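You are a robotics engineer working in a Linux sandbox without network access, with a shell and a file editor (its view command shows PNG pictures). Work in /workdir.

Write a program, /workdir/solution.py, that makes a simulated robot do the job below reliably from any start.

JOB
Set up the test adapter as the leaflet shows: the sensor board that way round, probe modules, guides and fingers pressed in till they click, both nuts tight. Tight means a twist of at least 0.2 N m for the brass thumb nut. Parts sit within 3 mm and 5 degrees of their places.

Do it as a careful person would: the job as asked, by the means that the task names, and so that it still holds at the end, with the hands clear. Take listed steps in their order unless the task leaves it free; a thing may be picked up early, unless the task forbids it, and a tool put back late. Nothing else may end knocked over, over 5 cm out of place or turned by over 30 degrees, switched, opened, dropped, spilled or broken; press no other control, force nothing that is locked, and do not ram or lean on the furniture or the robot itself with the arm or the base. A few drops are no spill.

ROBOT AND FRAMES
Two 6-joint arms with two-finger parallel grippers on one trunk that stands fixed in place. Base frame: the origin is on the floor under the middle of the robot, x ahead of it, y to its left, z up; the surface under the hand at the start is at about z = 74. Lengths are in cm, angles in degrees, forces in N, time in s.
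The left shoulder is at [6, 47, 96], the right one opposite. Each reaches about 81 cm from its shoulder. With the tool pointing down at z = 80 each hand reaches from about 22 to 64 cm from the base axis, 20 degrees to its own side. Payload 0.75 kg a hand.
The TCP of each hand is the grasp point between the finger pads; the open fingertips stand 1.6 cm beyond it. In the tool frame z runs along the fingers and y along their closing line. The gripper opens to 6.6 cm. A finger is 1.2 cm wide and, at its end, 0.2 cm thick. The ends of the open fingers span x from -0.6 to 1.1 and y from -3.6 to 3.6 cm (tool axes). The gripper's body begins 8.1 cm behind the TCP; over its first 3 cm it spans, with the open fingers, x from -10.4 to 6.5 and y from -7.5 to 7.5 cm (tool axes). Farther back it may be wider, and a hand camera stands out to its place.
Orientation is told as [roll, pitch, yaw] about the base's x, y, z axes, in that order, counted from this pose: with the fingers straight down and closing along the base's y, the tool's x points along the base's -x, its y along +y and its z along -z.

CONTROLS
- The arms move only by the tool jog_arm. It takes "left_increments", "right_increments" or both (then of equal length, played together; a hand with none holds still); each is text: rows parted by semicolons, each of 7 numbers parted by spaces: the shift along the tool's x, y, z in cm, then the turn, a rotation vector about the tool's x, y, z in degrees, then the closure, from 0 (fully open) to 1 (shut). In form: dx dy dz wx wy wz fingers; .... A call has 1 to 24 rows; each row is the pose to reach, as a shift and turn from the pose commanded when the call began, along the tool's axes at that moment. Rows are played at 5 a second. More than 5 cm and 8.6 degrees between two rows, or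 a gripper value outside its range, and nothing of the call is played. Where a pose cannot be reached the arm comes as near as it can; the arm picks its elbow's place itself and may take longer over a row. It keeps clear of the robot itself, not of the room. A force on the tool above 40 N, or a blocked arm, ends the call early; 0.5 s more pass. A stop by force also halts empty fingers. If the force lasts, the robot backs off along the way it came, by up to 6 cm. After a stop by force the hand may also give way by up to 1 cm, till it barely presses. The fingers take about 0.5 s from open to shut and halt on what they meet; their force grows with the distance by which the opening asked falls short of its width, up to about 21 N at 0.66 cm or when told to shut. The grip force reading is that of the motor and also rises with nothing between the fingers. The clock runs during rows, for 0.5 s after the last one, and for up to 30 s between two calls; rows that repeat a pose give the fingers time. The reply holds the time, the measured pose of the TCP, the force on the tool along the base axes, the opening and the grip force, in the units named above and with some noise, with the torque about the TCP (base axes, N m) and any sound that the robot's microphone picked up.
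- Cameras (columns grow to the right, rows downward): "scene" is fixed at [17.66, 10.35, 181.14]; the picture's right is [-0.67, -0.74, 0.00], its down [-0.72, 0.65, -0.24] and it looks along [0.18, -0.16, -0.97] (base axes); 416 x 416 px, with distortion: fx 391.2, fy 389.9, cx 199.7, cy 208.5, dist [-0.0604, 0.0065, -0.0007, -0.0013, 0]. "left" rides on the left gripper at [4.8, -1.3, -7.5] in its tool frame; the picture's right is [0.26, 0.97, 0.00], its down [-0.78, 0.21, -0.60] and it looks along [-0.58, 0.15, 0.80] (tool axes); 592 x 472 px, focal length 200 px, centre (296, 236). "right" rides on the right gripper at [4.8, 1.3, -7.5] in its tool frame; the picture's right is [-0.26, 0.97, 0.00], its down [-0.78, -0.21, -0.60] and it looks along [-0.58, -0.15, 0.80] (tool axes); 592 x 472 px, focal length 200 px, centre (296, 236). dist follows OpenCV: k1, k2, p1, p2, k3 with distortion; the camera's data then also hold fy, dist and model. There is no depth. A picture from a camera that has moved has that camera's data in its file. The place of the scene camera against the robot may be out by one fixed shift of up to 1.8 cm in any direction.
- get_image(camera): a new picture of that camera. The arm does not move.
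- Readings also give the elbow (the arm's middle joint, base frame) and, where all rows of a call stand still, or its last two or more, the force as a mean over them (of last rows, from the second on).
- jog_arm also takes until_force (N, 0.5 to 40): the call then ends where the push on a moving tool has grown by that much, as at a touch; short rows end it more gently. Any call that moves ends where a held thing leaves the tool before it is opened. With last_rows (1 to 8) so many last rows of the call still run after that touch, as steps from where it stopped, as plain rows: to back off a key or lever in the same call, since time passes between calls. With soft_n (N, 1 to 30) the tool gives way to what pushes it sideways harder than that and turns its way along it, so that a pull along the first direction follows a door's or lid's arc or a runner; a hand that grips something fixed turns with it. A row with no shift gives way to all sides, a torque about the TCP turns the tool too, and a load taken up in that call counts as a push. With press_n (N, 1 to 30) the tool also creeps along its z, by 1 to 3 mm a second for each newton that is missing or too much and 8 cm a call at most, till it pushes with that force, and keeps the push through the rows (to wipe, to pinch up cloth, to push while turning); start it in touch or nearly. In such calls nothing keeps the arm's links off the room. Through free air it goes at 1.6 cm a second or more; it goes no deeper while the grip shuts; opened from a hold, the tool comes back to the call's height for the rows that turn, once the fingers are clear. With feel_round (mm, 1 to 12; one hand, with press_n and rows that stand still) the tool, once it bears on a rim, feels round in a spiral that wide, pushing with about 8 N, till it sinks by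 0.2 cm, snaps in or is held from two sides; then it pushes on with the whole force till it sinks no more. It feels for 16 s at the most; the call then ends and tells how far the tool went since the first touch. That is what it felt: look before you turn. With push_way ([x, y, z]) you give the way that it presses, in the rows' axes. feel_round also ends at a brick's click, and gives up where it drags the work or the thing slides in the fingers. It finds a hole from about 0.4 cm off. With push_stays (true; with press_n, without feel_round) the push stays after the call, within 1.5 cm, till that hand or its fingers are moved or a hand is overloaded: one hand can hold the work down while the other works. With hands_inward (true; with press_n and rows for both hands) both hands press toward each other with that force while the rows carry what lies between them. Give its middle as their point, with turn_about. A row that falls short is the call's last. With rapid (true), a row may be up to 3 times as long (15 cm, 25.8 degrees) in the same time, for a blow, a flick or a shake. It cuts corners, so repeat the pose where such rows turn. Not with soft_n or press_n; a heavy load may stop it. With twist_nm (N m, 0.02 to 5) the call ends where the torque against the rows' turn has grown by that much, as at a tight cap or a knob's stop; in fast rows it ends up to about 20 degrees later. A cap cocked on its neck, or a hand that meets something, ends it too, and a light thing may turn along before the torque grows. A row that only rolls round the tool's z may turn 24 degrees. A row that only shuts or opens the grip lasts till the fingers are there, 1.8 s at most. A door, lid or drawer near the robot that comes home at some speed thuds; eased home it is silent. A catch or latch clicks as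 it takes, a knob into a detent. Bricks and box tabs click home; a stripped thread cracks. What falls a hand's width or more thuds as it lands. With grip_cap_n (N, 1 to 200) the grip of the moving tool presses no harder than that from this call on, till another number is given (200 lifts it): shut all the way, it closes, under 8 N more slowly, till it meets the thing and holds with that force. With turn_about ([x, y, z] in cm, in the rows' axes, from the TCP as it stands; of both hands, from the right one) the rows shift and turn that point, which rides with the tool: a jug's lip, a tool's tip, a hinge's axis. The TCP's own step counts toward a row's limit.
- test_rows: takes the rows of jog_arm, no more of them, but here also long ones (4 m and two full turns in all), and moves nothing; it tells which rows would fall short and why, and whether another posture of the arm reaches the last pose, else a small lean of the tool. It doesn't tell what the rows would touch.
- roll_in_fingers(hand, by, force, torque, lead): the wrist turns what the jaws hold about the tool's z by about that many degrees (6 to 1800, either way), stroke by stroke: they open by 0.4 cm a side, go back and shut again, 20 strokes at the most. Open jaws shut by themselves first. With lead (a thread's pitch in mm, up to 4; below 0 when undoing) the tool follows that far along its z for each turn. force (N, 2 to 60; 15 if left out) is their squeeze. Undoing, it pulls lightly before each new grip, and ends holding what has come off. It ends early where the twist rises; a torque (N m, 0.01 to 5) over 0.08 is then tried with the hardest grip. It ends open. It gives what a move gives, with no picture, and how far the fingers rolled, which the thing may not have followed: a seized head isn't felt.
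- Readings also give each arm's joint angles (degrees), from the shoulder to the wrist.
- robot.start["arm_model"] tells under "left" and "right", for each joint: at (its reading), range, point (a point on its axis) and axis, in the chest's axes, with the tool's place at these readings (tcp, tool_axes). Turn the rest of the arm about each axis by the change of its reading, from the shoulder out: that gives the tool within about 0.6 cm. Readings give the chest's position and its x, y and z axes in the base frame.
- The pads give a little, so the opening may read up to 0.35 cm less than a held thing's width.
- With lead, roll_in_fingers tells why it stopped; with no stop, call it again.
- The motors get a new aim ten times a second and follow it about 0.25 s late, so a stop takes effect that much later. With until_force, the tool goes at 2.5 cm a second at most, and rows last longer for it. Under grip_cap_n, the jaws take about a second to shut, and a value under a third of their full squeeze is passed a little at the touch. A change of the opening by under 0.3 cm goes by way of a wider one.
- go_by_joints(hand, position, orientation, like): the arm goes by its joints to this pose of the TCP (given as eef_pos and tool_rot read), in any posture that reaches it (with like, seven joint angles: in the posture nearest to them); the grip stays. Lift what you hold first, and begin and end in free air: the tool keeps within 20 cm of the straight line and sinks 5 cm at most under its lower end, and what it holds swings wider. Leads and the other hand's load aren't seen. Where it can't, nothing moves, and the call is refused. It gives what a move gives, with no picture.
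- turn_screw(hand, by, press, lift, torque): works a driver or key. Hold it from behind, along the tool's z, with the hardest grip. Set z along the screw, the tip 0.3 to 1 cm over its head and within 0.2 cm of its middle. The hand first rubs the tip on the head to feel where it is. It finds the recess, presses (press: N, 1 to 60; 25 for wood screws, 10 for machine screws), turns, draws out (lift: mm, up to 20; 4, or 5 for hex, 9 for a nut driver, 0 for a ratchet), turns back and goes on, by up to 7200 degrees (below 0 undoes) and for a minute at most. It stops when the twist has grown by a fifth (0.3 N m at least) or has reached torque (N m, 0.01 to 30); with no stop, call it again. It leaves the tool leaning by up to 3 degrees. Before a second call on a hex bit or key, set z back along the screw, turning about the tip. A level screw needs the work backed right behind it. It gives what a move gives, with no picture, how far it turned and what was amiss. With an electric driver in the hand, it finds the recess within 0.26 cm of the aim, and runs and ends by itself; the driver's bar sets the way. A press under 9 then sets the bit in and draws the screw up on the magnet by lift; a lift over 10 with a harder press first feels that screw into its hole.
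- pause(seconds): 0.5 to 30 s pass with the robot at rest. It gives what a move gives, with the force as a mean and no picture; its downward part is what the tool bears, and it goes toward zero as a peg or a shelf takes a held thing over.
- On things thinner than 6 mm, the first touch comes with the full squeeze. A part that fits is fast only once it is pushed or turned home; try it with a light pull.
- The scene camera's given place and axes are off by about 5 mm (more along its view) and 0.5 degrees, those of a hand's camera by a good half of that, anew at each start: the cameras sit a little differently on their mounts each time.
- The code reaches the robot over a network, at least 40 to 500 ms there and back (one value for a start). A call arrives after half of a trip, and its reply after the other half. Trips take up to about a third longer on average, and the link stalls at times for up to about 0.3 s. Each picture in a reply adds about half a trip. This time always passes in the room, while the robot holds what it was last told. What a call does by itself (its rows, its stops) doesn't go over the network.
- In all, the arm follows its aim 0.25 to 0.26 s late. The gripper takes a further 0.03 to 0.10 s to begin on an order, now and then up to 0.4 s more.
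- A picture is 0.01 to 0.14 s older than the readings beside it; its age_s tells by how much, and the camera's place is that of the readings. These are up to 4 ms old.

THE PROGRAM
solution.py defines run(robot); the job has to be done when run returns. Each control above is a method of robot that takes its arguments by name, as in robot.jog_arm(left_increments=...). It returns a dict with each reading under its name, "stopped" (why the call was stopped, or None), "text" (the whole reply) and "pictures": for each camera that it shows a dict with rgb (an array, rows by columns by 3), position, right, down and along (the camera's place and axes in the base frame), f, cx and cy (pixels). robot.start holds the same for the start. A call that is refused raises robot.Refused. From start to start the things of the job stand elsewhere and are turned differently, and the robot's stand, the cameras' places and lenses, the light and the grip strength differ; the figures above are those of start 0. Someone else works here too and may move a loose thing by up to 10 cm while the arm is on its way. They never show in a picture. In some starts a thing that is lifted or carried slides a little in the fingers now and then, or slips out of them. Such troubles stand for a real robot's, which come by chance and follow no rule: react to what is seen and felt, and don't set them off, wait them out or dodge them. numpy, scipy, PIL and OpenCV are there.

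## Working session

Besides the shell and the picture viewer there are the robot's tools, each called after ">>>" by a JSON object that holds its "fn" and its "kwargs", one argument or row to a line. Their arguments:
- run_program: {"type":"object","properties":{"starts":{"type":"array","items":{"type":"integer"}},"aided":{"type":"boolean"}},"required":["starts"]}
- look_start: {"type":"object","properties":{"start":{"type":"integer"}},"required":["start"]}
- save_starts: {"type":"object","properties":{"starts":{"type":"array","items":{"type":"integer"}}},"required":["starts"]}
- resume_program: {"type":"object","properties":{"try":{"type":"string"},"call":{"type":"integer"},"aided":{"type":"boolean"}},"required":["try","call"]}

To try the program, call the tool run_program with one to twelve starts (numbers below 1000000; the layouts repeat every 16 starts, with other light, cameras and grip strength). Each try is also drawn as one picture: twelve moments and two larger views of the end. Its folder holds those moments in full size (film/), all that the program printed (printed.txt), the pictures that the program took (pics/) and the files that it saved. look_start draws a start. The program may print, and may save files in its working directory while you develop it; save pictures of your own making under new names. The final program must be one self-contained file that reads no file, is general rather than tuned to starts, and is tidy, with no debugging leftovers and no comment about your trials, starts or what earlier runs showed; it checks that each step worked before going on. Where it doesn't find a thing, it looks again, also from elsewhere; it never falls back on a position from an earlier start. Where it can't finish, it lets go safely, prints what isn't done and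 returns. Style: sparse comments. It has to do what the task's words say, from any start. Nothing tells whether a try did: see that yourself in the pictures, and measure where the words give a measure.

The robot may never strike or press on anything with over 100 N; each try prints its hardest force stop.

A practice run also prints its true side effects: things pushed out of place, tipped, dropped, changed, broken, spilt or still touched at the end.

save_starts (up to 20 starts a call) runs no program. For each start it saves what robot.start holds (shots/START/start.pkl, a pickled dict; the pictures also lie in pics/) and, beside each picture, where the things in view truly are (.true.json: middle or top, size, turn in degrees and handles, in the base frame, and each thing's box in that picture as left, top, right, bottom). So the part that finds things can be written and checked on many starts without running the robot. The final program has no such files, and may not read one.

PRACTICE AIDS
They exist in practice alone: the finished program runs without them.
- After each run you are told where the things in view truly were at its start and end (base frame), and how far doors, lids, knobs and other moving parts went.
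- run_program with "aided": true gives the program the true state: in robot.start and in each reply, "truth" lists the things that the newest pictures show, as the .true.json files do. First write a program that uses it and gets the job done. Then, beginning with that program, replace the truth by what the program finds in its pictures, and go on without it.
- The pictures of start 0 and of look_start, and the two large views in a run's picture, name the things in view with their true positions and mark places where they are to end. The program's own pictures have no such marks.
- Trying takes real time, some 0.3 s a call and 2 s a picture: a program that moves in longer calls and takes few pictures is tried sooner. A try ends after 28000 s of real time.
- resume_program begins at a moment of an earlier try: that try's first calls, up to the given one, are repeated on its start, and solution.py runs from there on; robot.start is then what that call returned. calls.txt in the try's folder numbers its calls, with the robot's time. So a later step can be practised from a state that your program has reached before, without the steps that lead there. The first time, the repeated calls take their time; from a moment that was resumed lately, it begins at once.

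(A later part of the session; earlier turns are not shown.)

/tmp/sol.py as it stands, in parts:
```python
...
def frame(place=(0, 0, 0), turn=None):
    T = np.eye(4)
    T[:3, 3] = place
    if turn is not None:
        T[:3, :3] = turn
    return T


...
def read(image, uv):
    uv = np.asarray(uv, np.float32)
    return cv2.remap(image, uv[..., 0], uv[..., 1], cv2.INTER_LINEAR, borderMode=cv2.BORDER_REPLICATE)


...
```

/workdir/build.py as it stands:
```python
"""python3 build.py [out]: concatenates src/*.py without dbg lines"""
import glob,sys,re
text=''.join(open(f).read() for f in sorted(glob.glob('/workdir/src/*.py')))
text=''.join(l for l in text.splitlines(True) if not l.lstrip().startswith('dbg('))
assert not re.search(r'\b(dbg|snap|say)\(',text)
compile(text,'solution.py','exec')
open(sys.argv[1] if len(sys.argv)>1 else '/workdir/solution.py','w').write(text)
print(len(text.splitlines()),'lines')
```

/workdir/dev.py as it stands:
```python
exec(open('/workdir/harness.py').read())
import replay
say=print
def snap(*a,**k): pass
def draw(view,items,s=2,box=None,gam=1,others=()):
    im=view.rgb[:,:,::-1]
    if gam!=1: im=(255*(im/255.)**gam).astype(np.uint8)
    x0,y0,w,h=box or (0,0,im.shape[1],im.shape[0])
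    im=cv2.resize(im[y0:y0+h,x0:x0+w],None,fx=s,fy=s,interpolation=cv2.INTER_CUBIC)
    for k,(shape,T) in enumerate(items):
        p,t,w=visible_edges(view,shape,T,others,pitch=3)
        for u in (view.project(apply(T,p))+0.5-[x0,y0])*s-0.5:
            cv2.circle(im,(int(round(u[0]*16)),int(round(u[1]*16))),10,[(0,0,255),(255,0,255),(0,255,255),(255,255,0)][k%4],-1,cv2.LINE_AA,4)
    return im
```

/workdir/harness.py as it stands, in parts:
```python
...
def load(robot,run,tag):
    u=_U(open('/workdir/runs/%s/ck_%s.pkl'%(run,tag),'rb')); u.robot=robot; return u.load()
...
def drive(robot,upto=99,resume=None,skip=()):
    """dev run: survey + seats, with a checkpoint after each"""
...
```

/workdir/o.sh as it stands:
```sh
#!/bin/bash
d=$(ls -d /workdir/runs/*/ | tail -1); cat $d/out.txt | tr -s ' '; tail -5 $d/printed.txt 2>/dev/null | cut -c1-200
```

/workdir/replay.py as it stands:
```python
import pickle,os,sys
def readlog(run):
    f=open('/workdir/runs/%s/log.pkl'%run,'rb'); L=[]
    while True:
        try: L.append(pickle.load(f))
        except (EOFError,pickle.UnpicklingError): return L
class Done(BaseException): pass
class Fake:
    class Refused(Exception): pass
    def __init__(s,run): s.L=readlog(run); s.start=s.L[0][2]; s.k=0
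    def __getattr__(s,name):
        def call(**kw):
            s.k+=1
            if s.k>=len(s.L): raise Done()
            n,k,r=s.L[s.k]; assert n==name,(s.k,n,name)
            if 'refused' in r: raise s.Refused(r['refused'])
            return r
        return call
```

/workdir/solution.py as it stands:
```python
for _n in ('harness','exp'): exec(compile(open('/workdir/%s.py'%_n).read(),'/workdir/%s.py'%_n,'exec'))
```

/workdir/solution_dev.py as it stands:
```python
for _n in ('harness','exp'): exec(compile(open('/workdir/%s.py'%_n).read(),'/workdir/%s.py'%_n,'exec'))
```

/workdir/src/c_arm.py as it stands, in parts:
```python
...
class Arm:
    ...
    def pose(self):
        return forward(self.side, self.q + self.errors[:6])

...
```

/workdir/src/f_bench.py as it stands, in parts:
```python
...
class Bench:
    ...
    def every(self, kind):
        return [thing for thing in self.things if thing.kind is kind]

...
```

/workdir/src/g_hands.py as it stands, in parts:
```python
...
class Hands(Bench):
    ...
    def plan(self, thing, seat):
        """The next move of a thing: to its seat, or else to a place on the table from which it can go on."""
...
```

```bash
cd /workdir && cat > t34.py <<'E'
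exec(open('dev.py').read())
import time
def chain(job,thing,seat):
    t=time.time()
    try:
        for _ in range(5):
            h=job.plan(thing,seat)
            if not h.rest: break
            thing.pose,thing.rest=h.goal,h.rest
        else: print('LOOP')
    except Halt as e: print('FAIL',e)
    print('%.1f s'%(time.time()-t))
if __name__=='__main__':
  for run,xy,yaw in (('036_start5',(47.3,-16.3),143),('036_start1',(54.8,-26.5),71)):
    job,seats=load(None,run,'survey')
    seat=seats[0]; thing=max(job.every(RED),key=lambda t:t.pose[1,3]); thing.holder=None
    for k,yw in ((1,yaw),(2,yaw)):
        rest=RED.rests[k]; thing.rest=rest; thing.pose=frame((*xy,TABLE),rz(yw))@rest.pose
        print('==',run,k); chain(job,thing,seat)
E
python3 t34.py
```

```text
== 036_start5 1
plan red probe module direct inf
  staged 1 right 270 20 0 [ 32.79 -15.35  74.75] 120
plan red probe module direct inf
  staged 0 right 270 -36 0 [ 33.4  -20.    74.67] 150
plan red probe module direct 3.78 ('right', 64, 43)
14.9 s
== 036_start5 2
plan red probe module direct inf
  staged 2 right 180 -8 0 [42.81 -5.35 75.3 ] 150
plan red probe module direct inf
  staged 0 right 0 -36 0 [42.2  -5.   74.67] 60
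plan red probe module direct 4.25 ('right', 64, 43)
13.5 s
== 036_start1 1
plan red probe module direct inf
  staged 1 right 0 9 0 [ 41.5  -20.    74.75] 90
plan red probe module direct inf
  staged 0 right 270 -36 0 [ 33.4  -25.    74.67] 150
plan red probe module direct 3.62 ('right', 64, 43)
13.8 s
== 036_start1 2
plan red probe module direct inf
  staged 2 right 0 6 0 [ 41.85 -25.61  75.3 ] 60
plan red probe module direct inf
  staged 0 right 0 -36 0 [ 46.6  -20.    74.67] 30
plan red probe module direct 4.28 ('right', 64, 43)
13.4 s
```

```bash
cd /workdir && cat > exp.py <<'E'
def run(robot):
    if robot.start['t']>5: drive(robot,resume=('036_start3','s13'))
    else: drive(robot,upto=0)
E
```

```text
(no output)
```

>>> {"fn": "resume_program", "kwargs": {
  "try": "036_start3",
  "call": 534
}}

```text
start 3: the program ran to its end; ended at 1892 s after 527 calls; force stops 0; side effects: none; picture: runs/037_start3/film.png
truly, at the start (base frame, cm): white board carrier middle [47.9, 32.5, 75.8], turned -107.0 degrees; green sensor board middle [56.3, 29.9, 76.0], turned -107.0 degrees; brown bridge bar middle [63.9, 27.6, 75.7], turned -107.0 degrees; short black sleeve middle [42.8, -10.3, 74.9], turned -90.0 degrees; tall silver sleeve middle [50.6, -0.1, 75.5], turned -89.0 degrees; short black sleeve middle [44.1, -3.5, 74.9], turned -127.0 degrees; tall silver sleeve middle [39.4, -6.0, 75.5], turned -61.0 degrees; red probe module middle [45.5, -27.3, 76.1], turned -94.0 degrees; blue probe module middle [44.8, -36.9, 76.1], turned -94.0 degrees; yellow probe module middle [51.2, -27.7, 76.1], turned -94.0 degrees; yellow probe module middle [50.9, -32.5, 76.1], turned -94.0 degrees; red probe module middle [45.1, -32.1, 76.1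], turned -94.0 degrees; blue probe module middle [44.4, -41.6, 76.1], turned -94.0 degrees; black board guide middle [50.6, -37.3, 75.7], turned -94.0 degrees; brass thumb nut middle [70.6, -35.9, 74.7], turned -65.0 degrees; black board guide middle [50.2, -42.0, 75.7], turned -94.0 degrees
truly, at the end (base frame, cm): white board carrier middle [58.5, -4.2, 78.6], turned -90.0 degrees; green sensor board middle [58.5, -4.1, 79.6], turned -90.0 degrees; brown bridge bar middle [58.5, -4.2, 82.3], turned -90.0 degrees; tall silver sleeve middle [58.6, 5.3, 80.3], turned -88.0 degrees; black board guide middle [58.5, 2.7, 79.3], turned -90.0 degrees; brass thumb nut middle [58.5, 5.3, 83.5], turned -99.0 degrees; brass thumb nut middle [58.5, -13.7, 83.5], turned -67.0 degrees; white pressure finger middle [58.5, 0.0, 81.6], turned -54.0 degrees; white pressure finger middle [58.5, -8.4, 81.6], turned -68.0 degrees; orange pressure finger middle [58.5, -4.2, 82.4], turned -73.0 degrees; deep black tote middle [21.0, -86.9, 95.9], turned -90.0 degrees; parts holder middle [47.9, -34.5, 74.6], turned -92.0 degrees
```

```bash
cd /workdir; ./o.sh | grep -v "^go\|^ base\|^ host\|^ cand" | cut -c1-160 | head -150
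```

```text
===== bar [0. 0. 5.6] attempt 0 call 0
plan bar direct inf
 staged 0 left 90 -5 7 [46.6 10. 74. ] 150
sight bar share 0.79 n 142 tint 0.96 [ 0.77 0.27 0.09 -0. -0.03 -0.65] #0
 hover [0.04 0.09 1.79] slant 0.04 2.6
grip 3.58 of 3.70 [-0.11 0.25 -0.46] [-0.05 0.25 -0.48 0.62 0.47 0.24]
 held 0.79 0.79 n 126 [-0.11 -0.02 -0.56 -2.52 -0.58 -0.27] 3.58 #1
 held 0.78 0.78 n 125 [-0.11 -0.01 -0.57 -1.97 -0.63 -0.2 ] 3.57 #2
 hover [0.03 0.11 0.66] slant 0.09 2.2
put [-0.07 -0.06 0.03 -0.19 0.21 -0.06] [-1.5, 0.4, 6.4]
plan bar direct 3.58 ('right', 90, 39)
sight bar share 0.96 n 130 tint 1.00 [-0.43 0.33 -0.01 0.01 -0. 1.1 ] #3
 hover [-0.06 0.14 1.92] slant 0.16 3.4
grip 3.57 of 3.60 [-0.01 0.09 -0.02] [-0.06 0.09 -0.03 0.18 0.26 0.1 ]
 held 0.76 0.76 n 116 [-0.02 0.01 0. 0.1 0.03 0.01] 3.57 #4
 held 0.80 0.81 n 122 [-0.02 0.01 0.02 0.11 0.06 0.01] 3.57 #5
 hover [-0.01 -0.12 0.41] slant 0.00 3.3
 hover [0.06 0.03 0.87] slant 0.00 -1.8
land (0, 0) [0.11 0.04 0.15] 0.2 [ 0.34 -0.41 -0.22]
 push 4 0 [-0.04 -0.11 -0.83] 0.4
 held 0.78 0.78 n 120 [-0.02 0.01 0.01 0.12 0.06 0.01] 3.57 #6
 seen [-0.06 -0.09 -0.82] lean 0.5
 held 0.78 0.78 n 119 [-0.03 0.01 0. 0.11 0.04 0.02] 3.57 #7
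level 0 0.06 [-0.1 -0.07 -0.82] [-0.13 -0.07 -0.91]
 lower 1.12 [-0.07 -0.09 1.02 -0.07 0.28 0.09] [1.3, 0.9, 3.0]
 lower 0.30 [-0.06 -0.11 0.1 -0.17 0.11 0.1 ] [-0.5, -0.2, 1.6]
examine ['0.80', '0.80', '0.81', '0.77', '0.28'] 89 tint 0.92 [-0.07 -0.03 0.04 -0.09 -0.44 0.02] [] #8
CHECKPOINT s14 call 45 t 1013.1
cpu 9 wall 70
===== nut [ 0. -9.5 6.6] attempt 0 call 45
plan nut direct 0.62 ('right', 0, 15)
sight nut share 0.61 n 31 tint 1.00 [ 0.52 -0.08 0.01 -0. -0. 0. ] #9
 hover [ 0.01 -0.07 1.87] slant 0.10 3.4
grip 2.30 of 2.50 [ 0.01 -0.13 -0.02] [-0.01 -0.13 -0.1 -0.17 -0.06 0.06]
 held 0.82 0.90 n 39 [-0.01 0.01 -0.25 0.01 -1.15 -0. ] 2.3 #10
 held 0.82 0.89 n 39 [ 0. 0.01 -0.26 0.01 -1.87 -0. ] 2.3 #11
 hover [-0.1 0.06 0.44] slant 0.00 2.5
 hover [-0.05 0.01 0.69] slant 0.00 3.1
land (0, 0) [-0.03 -0.09 -0.65] 0.8 [-0.12 0.31 -0.08]
 held 0.84 0.91 n 40 [ 0.01 0.01 -0.27 0.01 -1.83 -0. ] 2.3 #12
 seen [-0.07 -0.05 -0.79] lean 0.5
 lower 0.80 [-0.03 -0.05 0.79 -0.07 0.14 -0.13] [18.8, 11.5, -1.7]
examine ['0.52', '0.88', '0.89'] 48 tint 0.89 [-0.09 0.01 0.94 -0.87 -1.01 -0. ] [] #13
tighten right 15 82.36390492664992 -17.636095073350077
stroke 0 h 0.83 share 0.82 #14
 hover [0.15 0.12 1.54] slant -0.22 1.8
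 hover [0.14 0.08 1.67] slant -0.22 0.9
False
False
False
stroke 3 h 0.78 share 0.78 3
False
False
False
stroke 6 h 0.70 share 0.79 6
False
False
False
stroke 9 h 0.61 share 0.78 #15
False
False
False
stroke 12 h 0.52 share 0.82 3
False
False
False
stroke 15 h 0.42 share 0.77 6
False
False
False
stroke 18 h 0.32 share 0.74 #16
False
False
stroke 20 h 0.24 share 0.75 2
 tw 75 -0.01 mz 0.05 w 2.42 d6 0.30
 tw 68 -0.04 mz 0.03 w 2.32 d6 0.26
 tw 61 -0.02 mz 0.03 w 2.31 d6 0.63
 tw 54 -0.00 mz 0.03 w 2.31 d6 0.46
 tw 47 -0.03 mz 0.04 w 2.31 d6 0.30
 tw 40 -0.05 mz 0.01 w 2.31 d6 0.48
 tw 32 -0.04 mz 0.02 w 2.31 d6 0.50
 tw 25 0.05 mz 0.07 w 2.31 d6 0.79
 tw 18 0.01 mz 0.03 w 2.31 d6 0.86
 tw 11 -0.04 mz 0.06 w 2.31 d6 0.05
 tw 4 0.03 mz 0.07 w 2.31 d6 0.61
 tw -3 0.04 mz 0.07 w 2.31 d6 0.66
 tw -10 0.00 mz 0.05 w 2.31 d6 0.35
 tw -18 -0.02 mz 0.06 w 2.31 d6 0.42
stroke 21 h 0.22 share 0.74 3
 tw 75 -0.02 mz 0.04 w 2.42 d6 0.64
 tw 68 -0.05 mz 0.01 w 2.44 d6 0.25
 tw 61 0.00 mz 0.07 w 2.34 d6 0.64
 tw 54 -0.05 mz 0.03 w 2.30 d6 0.44
 tw 47 0.02 mz 0.06 w 2.29 d6 0.55
 tw 40 -0.03 mz 0.03 w 2.29 d6 0.53
 tw 32 0.01 mz 0.06 w 2.29 d6 0.34
 tw 25 -0.00 mz -0.01 w 2.29 d6 0.76
 tw 18 -0.00 mz 0.07 w 2.29 d6 0.47
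 tw 11 -0.04 mz 0.05 w 2.29 d6 0.25
 tw 4 -0.06 mz 0.05 w 2.29 d6 0.08
 tw -3 0.03 mz 0.04 w 2.29 d6 1.02
 tw -10 0.04 mz 0.04 w 2.29 d6 0.84
 tw -18 -0.02 mz 0.02 w 2.29 d6 0.26
stroke 22 h 0.19 share 0.77 4
 tw 75 -0.02 mz 0.05 w 2.43 d6 0.83
 tw 68 -0.03 mz 0.03 w 2.37 d6 0.36
 tw 61 -0.02 mz 0.02 w 2.33 d6 0.80
 tw 54 -0.06 mz 0.02 w 2.33 d6 0.76
 tw 47 0.00 mz 0.04 w 2.33 d6 0.49
 tw 40 -0.04 mz 0.02 w 2.33 d6 0.57
 tw 32 -0.01 mz 0.04 w 2.33 d6 0.42
 tw 25 0.02 mz 0.02 w 2.32 d6 0.68
 tw 18 0.02 mz 0.04 w 2.32 d6 1.19
 tw 11 0.06 mz 0.07 w 2.32 d6 0.93
 tw 4 0.01 mz 0.09 w 2.32 d6 -0.02
 tw -3 -0.03 mz 0.06 w 2.32 d6 0.33
 tw -10 0.06 mz 0.10 w 2.32 d6 0.68
 tw -18 0.02 mz 0.10 w 2.32 d6 0.28
stroke 23 h 0.17 share 0.73 5
 tw 75 -0.04 mz 0.01 w 2.40 d6 0.38
 tw 68 -0.06 mz 0.00 w 2.34 d6 0.56
 tw 61 0.05 mz 0.10 w 2.31 d6 0.58
 tw 54 0.03 mz 0.08 w 2.31 d6 0.79
 tw 47 -0.06 mz 0.01 w 2.31 d6 0.63
 tw 40 0.02 mz 0.07 w 2.30 d6 1.00
 tw 32 0.08 mz 0.15 w 2.30 d6 0.95
 tw 25 0.11 mz 0.18 w 2.30 d6 1.17
 tw 18 0.16 mz 0.25 w 2.30 d6 1.40
 tw 11 0.35 mz 0.41 w 2.31 d6 2.59
 tw 4 0.45 mz 0.51 w 2.33 d6 3.21
 tw -3 0.48 mz 0.54 w 2.35 d6 3.58
 tw -10 0.42 mz 0.47 w 2.42 d6 2.54
 tw -18 0.27 mz 0.32 w 2.48 d6 2.04
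stroke 24 h 0.14 share 0.70 6
 tw 75 0.30 mz 0.36 w 2.45 d6 2.36
 tw 68 0.14 mz 0.20 w 2.51 d6 1.24
 tw 61 0.00 mz 0.07 w 2.45 d6 0.76
 tw 54 -0.07 mz -0.03 w 2.35 d6 -0.08
 tw 47 0.29 mz 0.31 w 2.32 d6 2.23
 tw 40 0.49 mz 0.55 w 2.38 d6 3.54
 tw 32 0.52 mz 0.61 w 2.44 d6 3.78
 tw 25 0.48 mz 0.59 w 2.47 d6 3.09
 tw 18 0.27 mz 0.32 w 2.40 d6 2.32
 tw 11 0.28 mz 0.38 w 2.31 d6 1.97
 tw 4 -0.09 mz -0.03 w 2.33 d6 -0.09
 tw -3 0.12 mz 0.20 w 2.34 d6 0.98
 tw -10 0.43 mz 0.52 w 2.39 d6 2.82
 tw -18 0.36 mz 0.49 w 2.48 d6 2.14
stroke 25 h 0.13 share 0.70 7
 tw 75 0.33 mz 0.40 w 2.47 d6 2.61
```

```bash
cd /workdir && ./o.sh | grep -v "^go\|^ base\|^ host\|^ cand\|^False" | awk '/stroke 25/{f=1} f' | awk '/^ tw/{printf "%s ", $3; next} {print}' | cut -c1-200 | head -120; cat runs/037_start3/printed.txt | head
```

```text
stroke 25 h 0.13 share 0.70 7
0.33 0.19 0.09 -0.07 0.13 0.49 0.36 0.27 0.06 0.03 -0.02 0.32 0.43 0.38 CHECKPOINT s15 call 217 t 1347.6
cpu 17 wall 384
===== nut [0. 9.5 6.6] attempt 0 call 217
plan nut direct 2.61 ('right', 0, 47)
sight nut share 0.65 n 40 tint 0.97 [ 0.7 -0.16 0.03 0.01 -0. 0. ] #17
 hover [0. 0.12 1.91] slant 0.19 3.5
grip 2.28 of 2.50 [0.3 0.1 0.46] [ 0.33 0.02 0.37 -0.06 -0.63 -0.45]
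 held 0.76 0.82 n 41 [ 0.42 0. -0.03 -0.01 -0.24 0.01] 2.28 #18
 held 0.77 0.84 n 42 [ 0.42 0. -0.05 0.01 -0.52 -0.01] 2.28 #19
 hover [-0.29 -0.14 0.26] slant -0.18 -0.1
 hover [-0.2 -0.37 0.34] slant -0.18 1.5
 hover [-0.09 -0.09 0.13] slant -0.18 0.9
 hover [-0.1 0.22 0.74] slant -0.18 2.4
land (0, 0) [-0.03 0.22 -0.06] 4.3 [ 0.22 -0.64 0.07]
 push 4 0 [-0.11 0.13 -0.09] 8.3
 push 5 -3 [-0.19 0.05 -0.1 ] 9.6
 push 5 3 [-0.14 0.07 -0.1 ] 10.6
 push 7 0 [-0.13 0.07 -0.1 ] 12.3
 held 0.76 0.82 n 41 [ 0.41 0. -0.06 0.01 -0.11 -0.01] 2.28 #20
 seen [-0.14 0.11 -0.06] lean 0.3
 hover [-0.03 -0.14 0.34] slant -0.18 0.2
 hover [-0.14 -0.09 0.27] slant -0.18 0.9
 hover [ 0.05 -0.09 0.53] slant -0.18 1.4
land (0, 0) [ 0.09 0.02 -0.74] 1.2 [-0.18 0.02 -0.03]
 held 0.79 0.87 n 43 [ 0.41 -0. -0.06 0.01 -0.04 -0.01] 2.28 #21
 seen [ 0.07 0.07 -0.71] lean 0.2
 lower 0.80 [ 0.03 0.03 0.89 0.23 0. -0.04] [10.8, 9.9, -4.1]
examine ['0.82', '0.86', '0.86'] 50 tint 0.97 [ 0.04 -0. 0.68 -0.56 -0.84 -0. ] [] #22
tighten left 31 1.5944885697914941 -78.4055114302085
stroke 0 h 0.79 share 0.80 #23
 hover [0.08 0.04 1.53] slant -0.22 3.1
stroke 3 h 0.71 share 0.83 3
stroke 6 h 0.61 share 0.87 6
stroke 9 h 0.52 share 0.82 #24
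stroke 12 h 0.42 share 0.82 3
stroke 15 h 0.33 share 0.82 6
stroke 18 h 0.23 share 0.83 #25
-0.07 -0.03 -0.03 -0.10 -0.05 -0.10 -0.13 -0.10 -0.09 -0.11 -0.22 -0.04 stroke 19 h 0.20 share 0.85 1
-0.12 -0.11 -0.03 -0.07 -0.12 -0.11 -0.11 -0.07 -0.08 -0.07 -0.05 -0.09 stroke 20 h 0.18 share 0.86 2
-0.05 0.02 -0.02 -0.13 -0.02 -0.13 -0.14 -0.20 -0.23 -0.17 -0.02 -0.05 stroke 21 h 0.15 share 0.86 3
-0.07 -0.11 -0.13 -0.02 -0.03 -0.10 -0.13 -0.05 -0.05 -0.06 -0.14 -0.09 stroke 22 h 0.12 share 0.83 4
-0.10 -0.10 -0.06 -0.01 -0.02 0.01 -0.12 -0.16 -0.04 -0.07 0.01 -0.12 stroke 23 h 0.02 share 0.87 5
-0.05 -0.04 -0.04 -0.12 -0.09 -0.04 -0.18 -0.02 -0.09 -0.15 0.03 -0.05 stroke 24 h -0.02 share 0.81 6
-0.12 0.00 -0.09 -0.09 0.00 -0.11 -0.01 -0.07 0.02 0.03 0.09 0.32 stroke 25 h -0.02 share 0.85 7
0.12 0.00 -0.08 0.21 0.39 0.36 0.30 0.06 0.05 -0.03 -0.10 0.25 stroke 26 h -0.03 share 0.84 8
0.18 0.08 0.04 -0.15 0.10 0.36 0.21 0.16 0.06 -0.06 -0.15 0.20 CHECKPOINT s16 call 432 t 1731.5
cpu 26 wall 688
===== white finger [0. 4.2 6.6] attempt 0 call 432
plan white finger direct 1.52 ('right', 0, 39)
sight white finger share 0.81 n 182 tint 0.99 [ 0.7 0.13 0.12 -0.05 0.04 -4.1 ] #26
sight white finger share 0.79 n 186 tint 0.98 [-0.01 0.02 0.04 -0.02 0.01 -0.01] #27
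 hover [-0.07 -0.06 1.72] slant 0.08 3.3
grip 1.46 of 1.60 [-0.07 -0.12 -0.18] [-0.08 -0.09 -0.21 -0.14 0.19 -0.19]
 held 0.80 0.83 n 40 [-0.25 0. -0.09 0. 0.27 -0. ] 1.46 #28
 held 0.82 0.83 n 43 [-0.26 0. -0.09 -0.01 1.24 0.01] 1.46 #29
 hover [-0.16 -0.12 0.57] slant 0.00 3.4
 hover [-0.04 -0.28 0.46] slant 0.00 1.2
 hover [-0.36 -0.24 -0.05] slant 0.00 1.3
 hover [-0.22 -0.05 0.27] slant 0.00 2.7
land (0, 0) [-0.1 -0.08 -0.55] 3.0 [-0.04 0.28 -0.01]
 held 0.81 0.81 n 35 [-0.26 0.01 -0.09 -0.02 2.61 0.01] 1.46 #30
 seen [-0.21 -0.13 -0.55] lean 1.6
 lower 1.78 [-0.04 -0.07 2.01 0.06 0.09 -0.18] [12.5, 12.2, -2.7]
 lower 0.30 [-0.05 -0.09 0.32 -0.04 0. -0.2 ] [2.3, 1.2, 2.5]
 << 459 jog_arm None heard: snap
 bear 4 0 -0.29 [3.5, 2.2, 4.9]
examine ['0.86', '0.87'] 24 tint 0.65 [-0.02 -0.03 -0.04 -0.27 -1.3 0. ] ['snap'] #31
CHECKPOINT s17 call 463 t 1787.5
cpu 29 wall 732
===== orange finger [0. 0. 6.6] attempt 0 call 463
plan orange finger direct 1.02 ('right', 0, 31)
sight orange finger share 0.85 n 179 tint 0.96 [ 0.01 -0.07 0.01 0. 0.01 -0.66] #32
 hover [ 0. -0.03 1.58] slant 0.04 2.7
grip 1.44 of 1.60 [ 0.01 -0.09 -0.24] [ 0.06 -0.08 -0.25 -0.02 0.2 -0.15]
 held 0.74 0.75 n 29 [-0.17 0. -0.23 -0.01 -0.22 0. ] 1.44 #33
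 held 0.71 0.76 n 28 [-0.16 -0. -0.22 0.01 -1.12 -0.01] 1.44 #34
 hover [-0.17 -0.17 0.13] slant 0.00 2.3
 hover [-0.14 -0.12 0.2 ] slant 0.00 3.6
 hover [-0.23 -0.13 -0.08] slant 0.00 2.6
 hover [-0.09 -0.16 0.42] slant 0.00 2.3
land (0, 0) [-0.02 -0.09 -0.58] 2.3 [-0.11 0.54 0.04]
 held 0.70 0.71 n 20 [-0.18 0. -0.22 0. 1.61 -0. ] 1.45 #35
 seen [-0.12 -0.02 -0.6 ] lean 3.2
 lower 0.30 [ 0.03 0.01 1.05 0.37 -0.17 -0.21] [12.1, 10.0, 0.0]
 bear 4 0 -0.18 [-1.0, -0.8, 6.6]
 bear 7 0 -0.38 [2.5, 2.4, 9.9]
 bear 10 0 -0.77 [-3.3, -2.1, 10.3]
 bear 13 0 -0.85 [11.8, 10.0, 12.7]
 bear 13 5 -0.92 [6.2, 5.3, 11.7]
 bear 13 -5 -1.00 [20.3, 17.3, 12.0]
 << 492 jog_arm None heard: snap
 bear 16 0 -1.01 [13.9, 11.6, 14.0]
examine ['0.76', '0.77'] 19 tint 0.96 [ 0.01 0.03 0.05 -0.31 -0.3 0. ] ['snap'] #36
CHECKPOINT s18 call 496 t 1839.2
cpu 31 wall 792
===== white finger [ 0. -4.2 6.6] attempt 0 call 496
plan white finger direct 0.82 ('right', 0, 23)
sight white finger share 0.79 n 144 tint 1.00 [-0.01 -0.01 0.02 -0.03 0.01 -0.03] #37
 hover [-0.02 -0.08 1.62] slant 0.01 2.3
grip 1.42 of 1.60 [ 0.01 -0.12 0.1 ] [-0. -0.12 0. -0.2 0.37 -0.16]
 held 0.84 0.82 n 37 [-0.03 0.01 0.09 0.02 -0.99 -0.01] 1.42 #38
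 held 0.79 0.81 n 35 [-0.03 0. 0.09 0. -1.32 -0. ] 1.42 #39
 hover [-0.14 -0.17 0.65] slant 0.00 -0.2
 hover [-0.38 -0.22 0.13] slant 0.00 -0.1
 hover [-0.14 0.05 0.65] slant 0.00 -1.1
 hover [-0.04 -0.04 0.65] slant 0.00 3.3
land (0, 0) [-0.03 -0.09 -0.62] 2.6 [-0.07 -0.03 -0.12]
 held 0.81 0.82 n 27 [-0.03 0. 0.09 0. -1.95 -0. ] 1.42 #40
 seen [-0. 0.03 -0.58] lean 0.7
 lower 1.76 [ 0.05 0.04 2.02 0.26 -0.44 -0.06] [0.2, 0.4, 3.3]
 lower 0.30 [ 0.04 0.03 0.42 0.17 -0.24 -0.06] [1.9, 1.5, 4.3]
 << 520 jog_arm None heard: snap
 bear 4 0 -0.46 [7.4, 4.6, 4.3]
examine ['0.81', '0.81'] 20 tint 0.97 [-0. 0.04 -0.01 -0.1 -0.28 0. ] ['snap'] #41
CHECKPOINT s19 call 524 t 1882.8
cpu 34 wall 838
END calls 527
```

View /workdir/runs/037_start3/film.png

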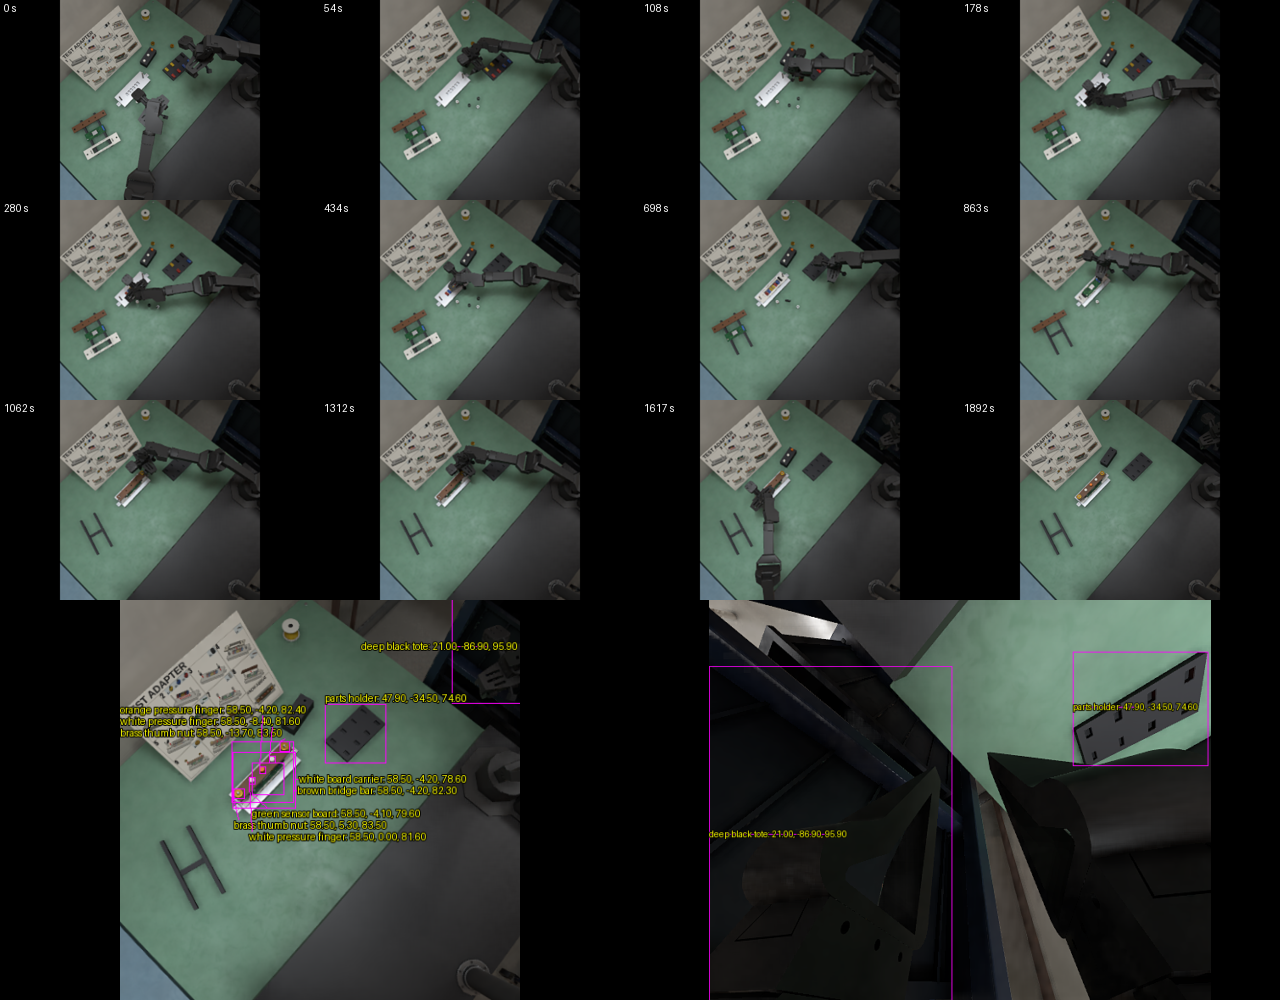

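```bash
cd /workdir; ls; wc -l src/*.py; cat exp.py; cat harness.py; cat build.py; ls runs | tail -20
```

```text
aims.py
build.py
calib.py
collect.py
crops.py
dev.py
e1.py
e2.py
e3.py
e4.py
e5.py
e6.py
ed.py
exp.py
exp_mod1.py
expbase.py
fric.pkl
harness.py
kdata.pkl
kin.py
ld.py
mont.py
o.sh
ortho.py
pics
probe_lib.py
refit.py
replay.py
rig0.pkl
runs
sec.sh
shots
solution.py
solution_dev.py
src
src_035
src_old
start0
t1.py
t10.py
t11.py
t12.py
t13.py
t14.py
t15.py
t16.py
t17.py
t18.py
t19.py
t2.py
t20.py
t21.py
t22.py
t23.py
t24.py
t25.py
t26.py
t27.py
t28.py
t29.py
t3.py
t30.py
t31.py
t32.py
t33.py
t34.py
t4.py
t5.py
t6.py
t7.py
t8.py
t9.py
v
   145 src/a_geom.py
   290 src/b_vision.py
    88 src/b_wcolour.py
   337 src/c_arm.py
    83 src/d_parts.py
   258 src/e_plan.py
   277 src/f_bench.py
   203 src/g_hands.py
   328 src/h_job.py
  2009 total
def run(robot):
    if robot.start['t']>5: drive(robot,resume=('036_start3','s13'))
    else: drive(robot,upto=0)
import glob,pickle,time,builtins,sys,traceback,os
for _f in sorted(glob.glob('/workdir/src/*.py')): exec(compile(open(_f).read(),_f,'exec'))
np.set_printoptions(precision=2,suppress=True,linewidth=190)
class Spy:
    def __init__(s,robot):
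        s.robot=robot; s.start=robot.start; s.Refused=robot.Refused; s.n=0; s.f=open('log.pkl','wb'); s.t=robot.start.get('t',0)
        pickle.dump(('start',{},dict(robot.start)),s.f)
    def __getattr__(s,name):
        fn=getattr(s.robot,name)
        def call(**kw):
            try: r=fn(**kw)
            except s.Refused as e:
                pickle.dump((name,kw,{'refused':str(e)}),s.f); say('REFUSED',name,str(e)[:200]); raise
            s.n+=1; s.t=r.get('t',s.t); pickle.dump((name,kw,dict(r)),s.f); s.f.flush()
            extra=[l for l in r['text'].split('\n') if l and 'joints allow' not in l and 'stops so far' not in l and not l.startswith(('t:','left_','right_','chest','truth','{')) and name!='get_image']
            if extra or r['stopped']: say('   <<',s.n,name,r['stopped'],' | '.join(extra)[:260])
            return r
        return call
_out=None
def say(*a):
    global _out
    if _out is None: _out=open('out.txt','w')
    print(*a,file=_out); _out.flush()
_k=[0]
def snap(tag,view,items=(),others=()):
    loc=sys._getframe(1).f_locals
    if tag in('sight','held','examine','nut'):
        th=loc['hold'].thing if tag=='held' else loc.get('main') or loc.get('thing') or loc['nut']
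        with open('obs.log','ab') as f: pickle.dump((loc['self'].robot.n,tag,th.kind.name,view.pose.copy(),items[0][1].copy(),np.packbits(view.free),loc['self'].active.pose),f)
    im=cv2.resize(view.rgb[:,:,::-1],None,fx=2,fy=2,interpolation=cv2.INTER_CUBIC)
    for k,(shape,T) in enumerate(items):
        if not (shape.lines or shape.rings): continue
        p,t,w=visible_edges(view,shape,T,others,pitch=4)
        for u in (view.project(apply(T,p))+0.5)*2-0.5:
            cv2.circle(im,(int(round(u[0]*16)),int(round(u[1]*16))),12,[(255,0,255),(0,255,255),(0,0,255),(255,255,0)][k%4],-1,cv2.LINE_AA,4)
    os.makedirs('s',exist_ok=True); cv2.imwrite('s/%03d_%s.jpg'%(_k[0],tag),im); _k[0]+=1
    return '#%d'%(_k[0]-1)
def grasp(tip,heading,tilt,spin=0):
    R=leaning(heading,tilt,spin); return frame(np.array(tip,float)-R@TIP,R)
class _P(pickle.Pickler):
    def persistent_id(s,o): return 'robot' if isinstance(o,Spy) else None
class _U(pickle.Unpickler):
    def persistent_load(s,p): return s.robot
    def find_class(s,m,n): return globals()[n] if n in globals() and isinstance(globals()[n],type) and not m.startswith('numpy') else super().find_class(m,n)
import types
_mod=types.ModuleType('devsol'); sys.modules['devsol']=_mod
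def save(robot,tag,state):
    for k,v in list(globals().items()):
        if isinstance(v,type) and v.__module__ in ('builtins',globals().get('__name__'),'devsol') and k==v.__name__ and k not in dir(builtins): v.__module__='devsol'; setattr(_mod,k,v)
    with open('ck_%s.pkl'%tag,'wb') as f: _P(f).dump(state)
    say('CHECKPOINT',tag,'call',robot.n,'t',robot.t)
def load(robot,run,tag):
    u=_U(open('/workdir/runs/%s/ck_%s.pkl'%(run,tag),'rb')); u.robot=robot; return u.load()
def dbg(*a):
    a=[x for x in a if x is not None and x is not False]
    if a: say(*a)
def drive(robot,upto=99,resume=None,skip=()):
    """dev run: survey + seats, with a checkpoint after each"""
    robot=Spy(robot); t0=time.time()
    try:
        if resume:
            job,seats=load(robot,*resume); fresh=sum(leaflet_steps(),[])
            for s,f in zip(seats,fresh): s.__dict__.update({k:v for k,v in f.__dict__.items() if k not in('thing','filled')})
            job.__dict__.setdefault('misses',[])
            for a in job.arms: a.take(robot.start if 'left_width' in robot.start else robot.pause(seconds=.5))
        else:
            job,seats=Job(robot),sum(leaflet_steps(),[]); job.survey(); save(robot,'survey',(job,seats))
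        for k,seat in enumerate(seats[:upto]):
            if k in skip or seat.thing and seat.thing.done: continue
            job.install(seat); save(robot,'s%d'%k,(job,seats)); say('cpu %.0f wall %.0f'%(time.process_time(),time.time()-t0))
    except Halt as e: say('STOPPED',e); print('STOPPED',e)
    job.withdraw(); say('END calls',robot.n)
def _pid(s,o):
    if isinstance(o,Spy): return 'robot'
    if isinstance(o,Kind): return 'K'+o.name
    if isinstance(o,Rest):
        for k in _kinds().values():
            if o in k.rests: return 'R%d%s'%(k.rests.index(o),k.name)
def _kinds(): return {k.name:k for k in globals().values() if isinstance(k,Kind)}
_P.persistent_id=_pid
_U.persistent_load=lambda s,p: s.robot if p=='robot' else _kinds()[p[1:]] if p[0]=='K' else _kinds()[p[2:]].rests[int(p[1])]
View.__getstate__=lambda s:{k:v for k,v in s.__dict__.items() if k not in('field','tones','shades','light')}
"""python3 build.py [out]: concatenates src/*.py without dbg lines"""
import glob,sys,re
text=''.join(open(f).read() for f in sorted(glob.glob('/workdir/src/*.py')))
text=''.join(l for l in text.splitlines(True) if not l.lstrip().startswith('dbg('))
assert not re.search(r'\b(dbg|snap|say)\(',text)
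compile(text,'solution.py','exec')
open(sys.argv[1] if len(sys.argv)>1 else '/workdir/solution.py','w').write(text)
print(len(text.splitlines()),'lines')
024_start0
025_start0
026_start0
027_start0
028_start0
029_start0
030_start0
031_start0
032_start0
033_start0
034_start0
035_start0
035_start1
035_start2
035_start3
036_start1
036_start3
036_start4
036_start5
037_start3
```

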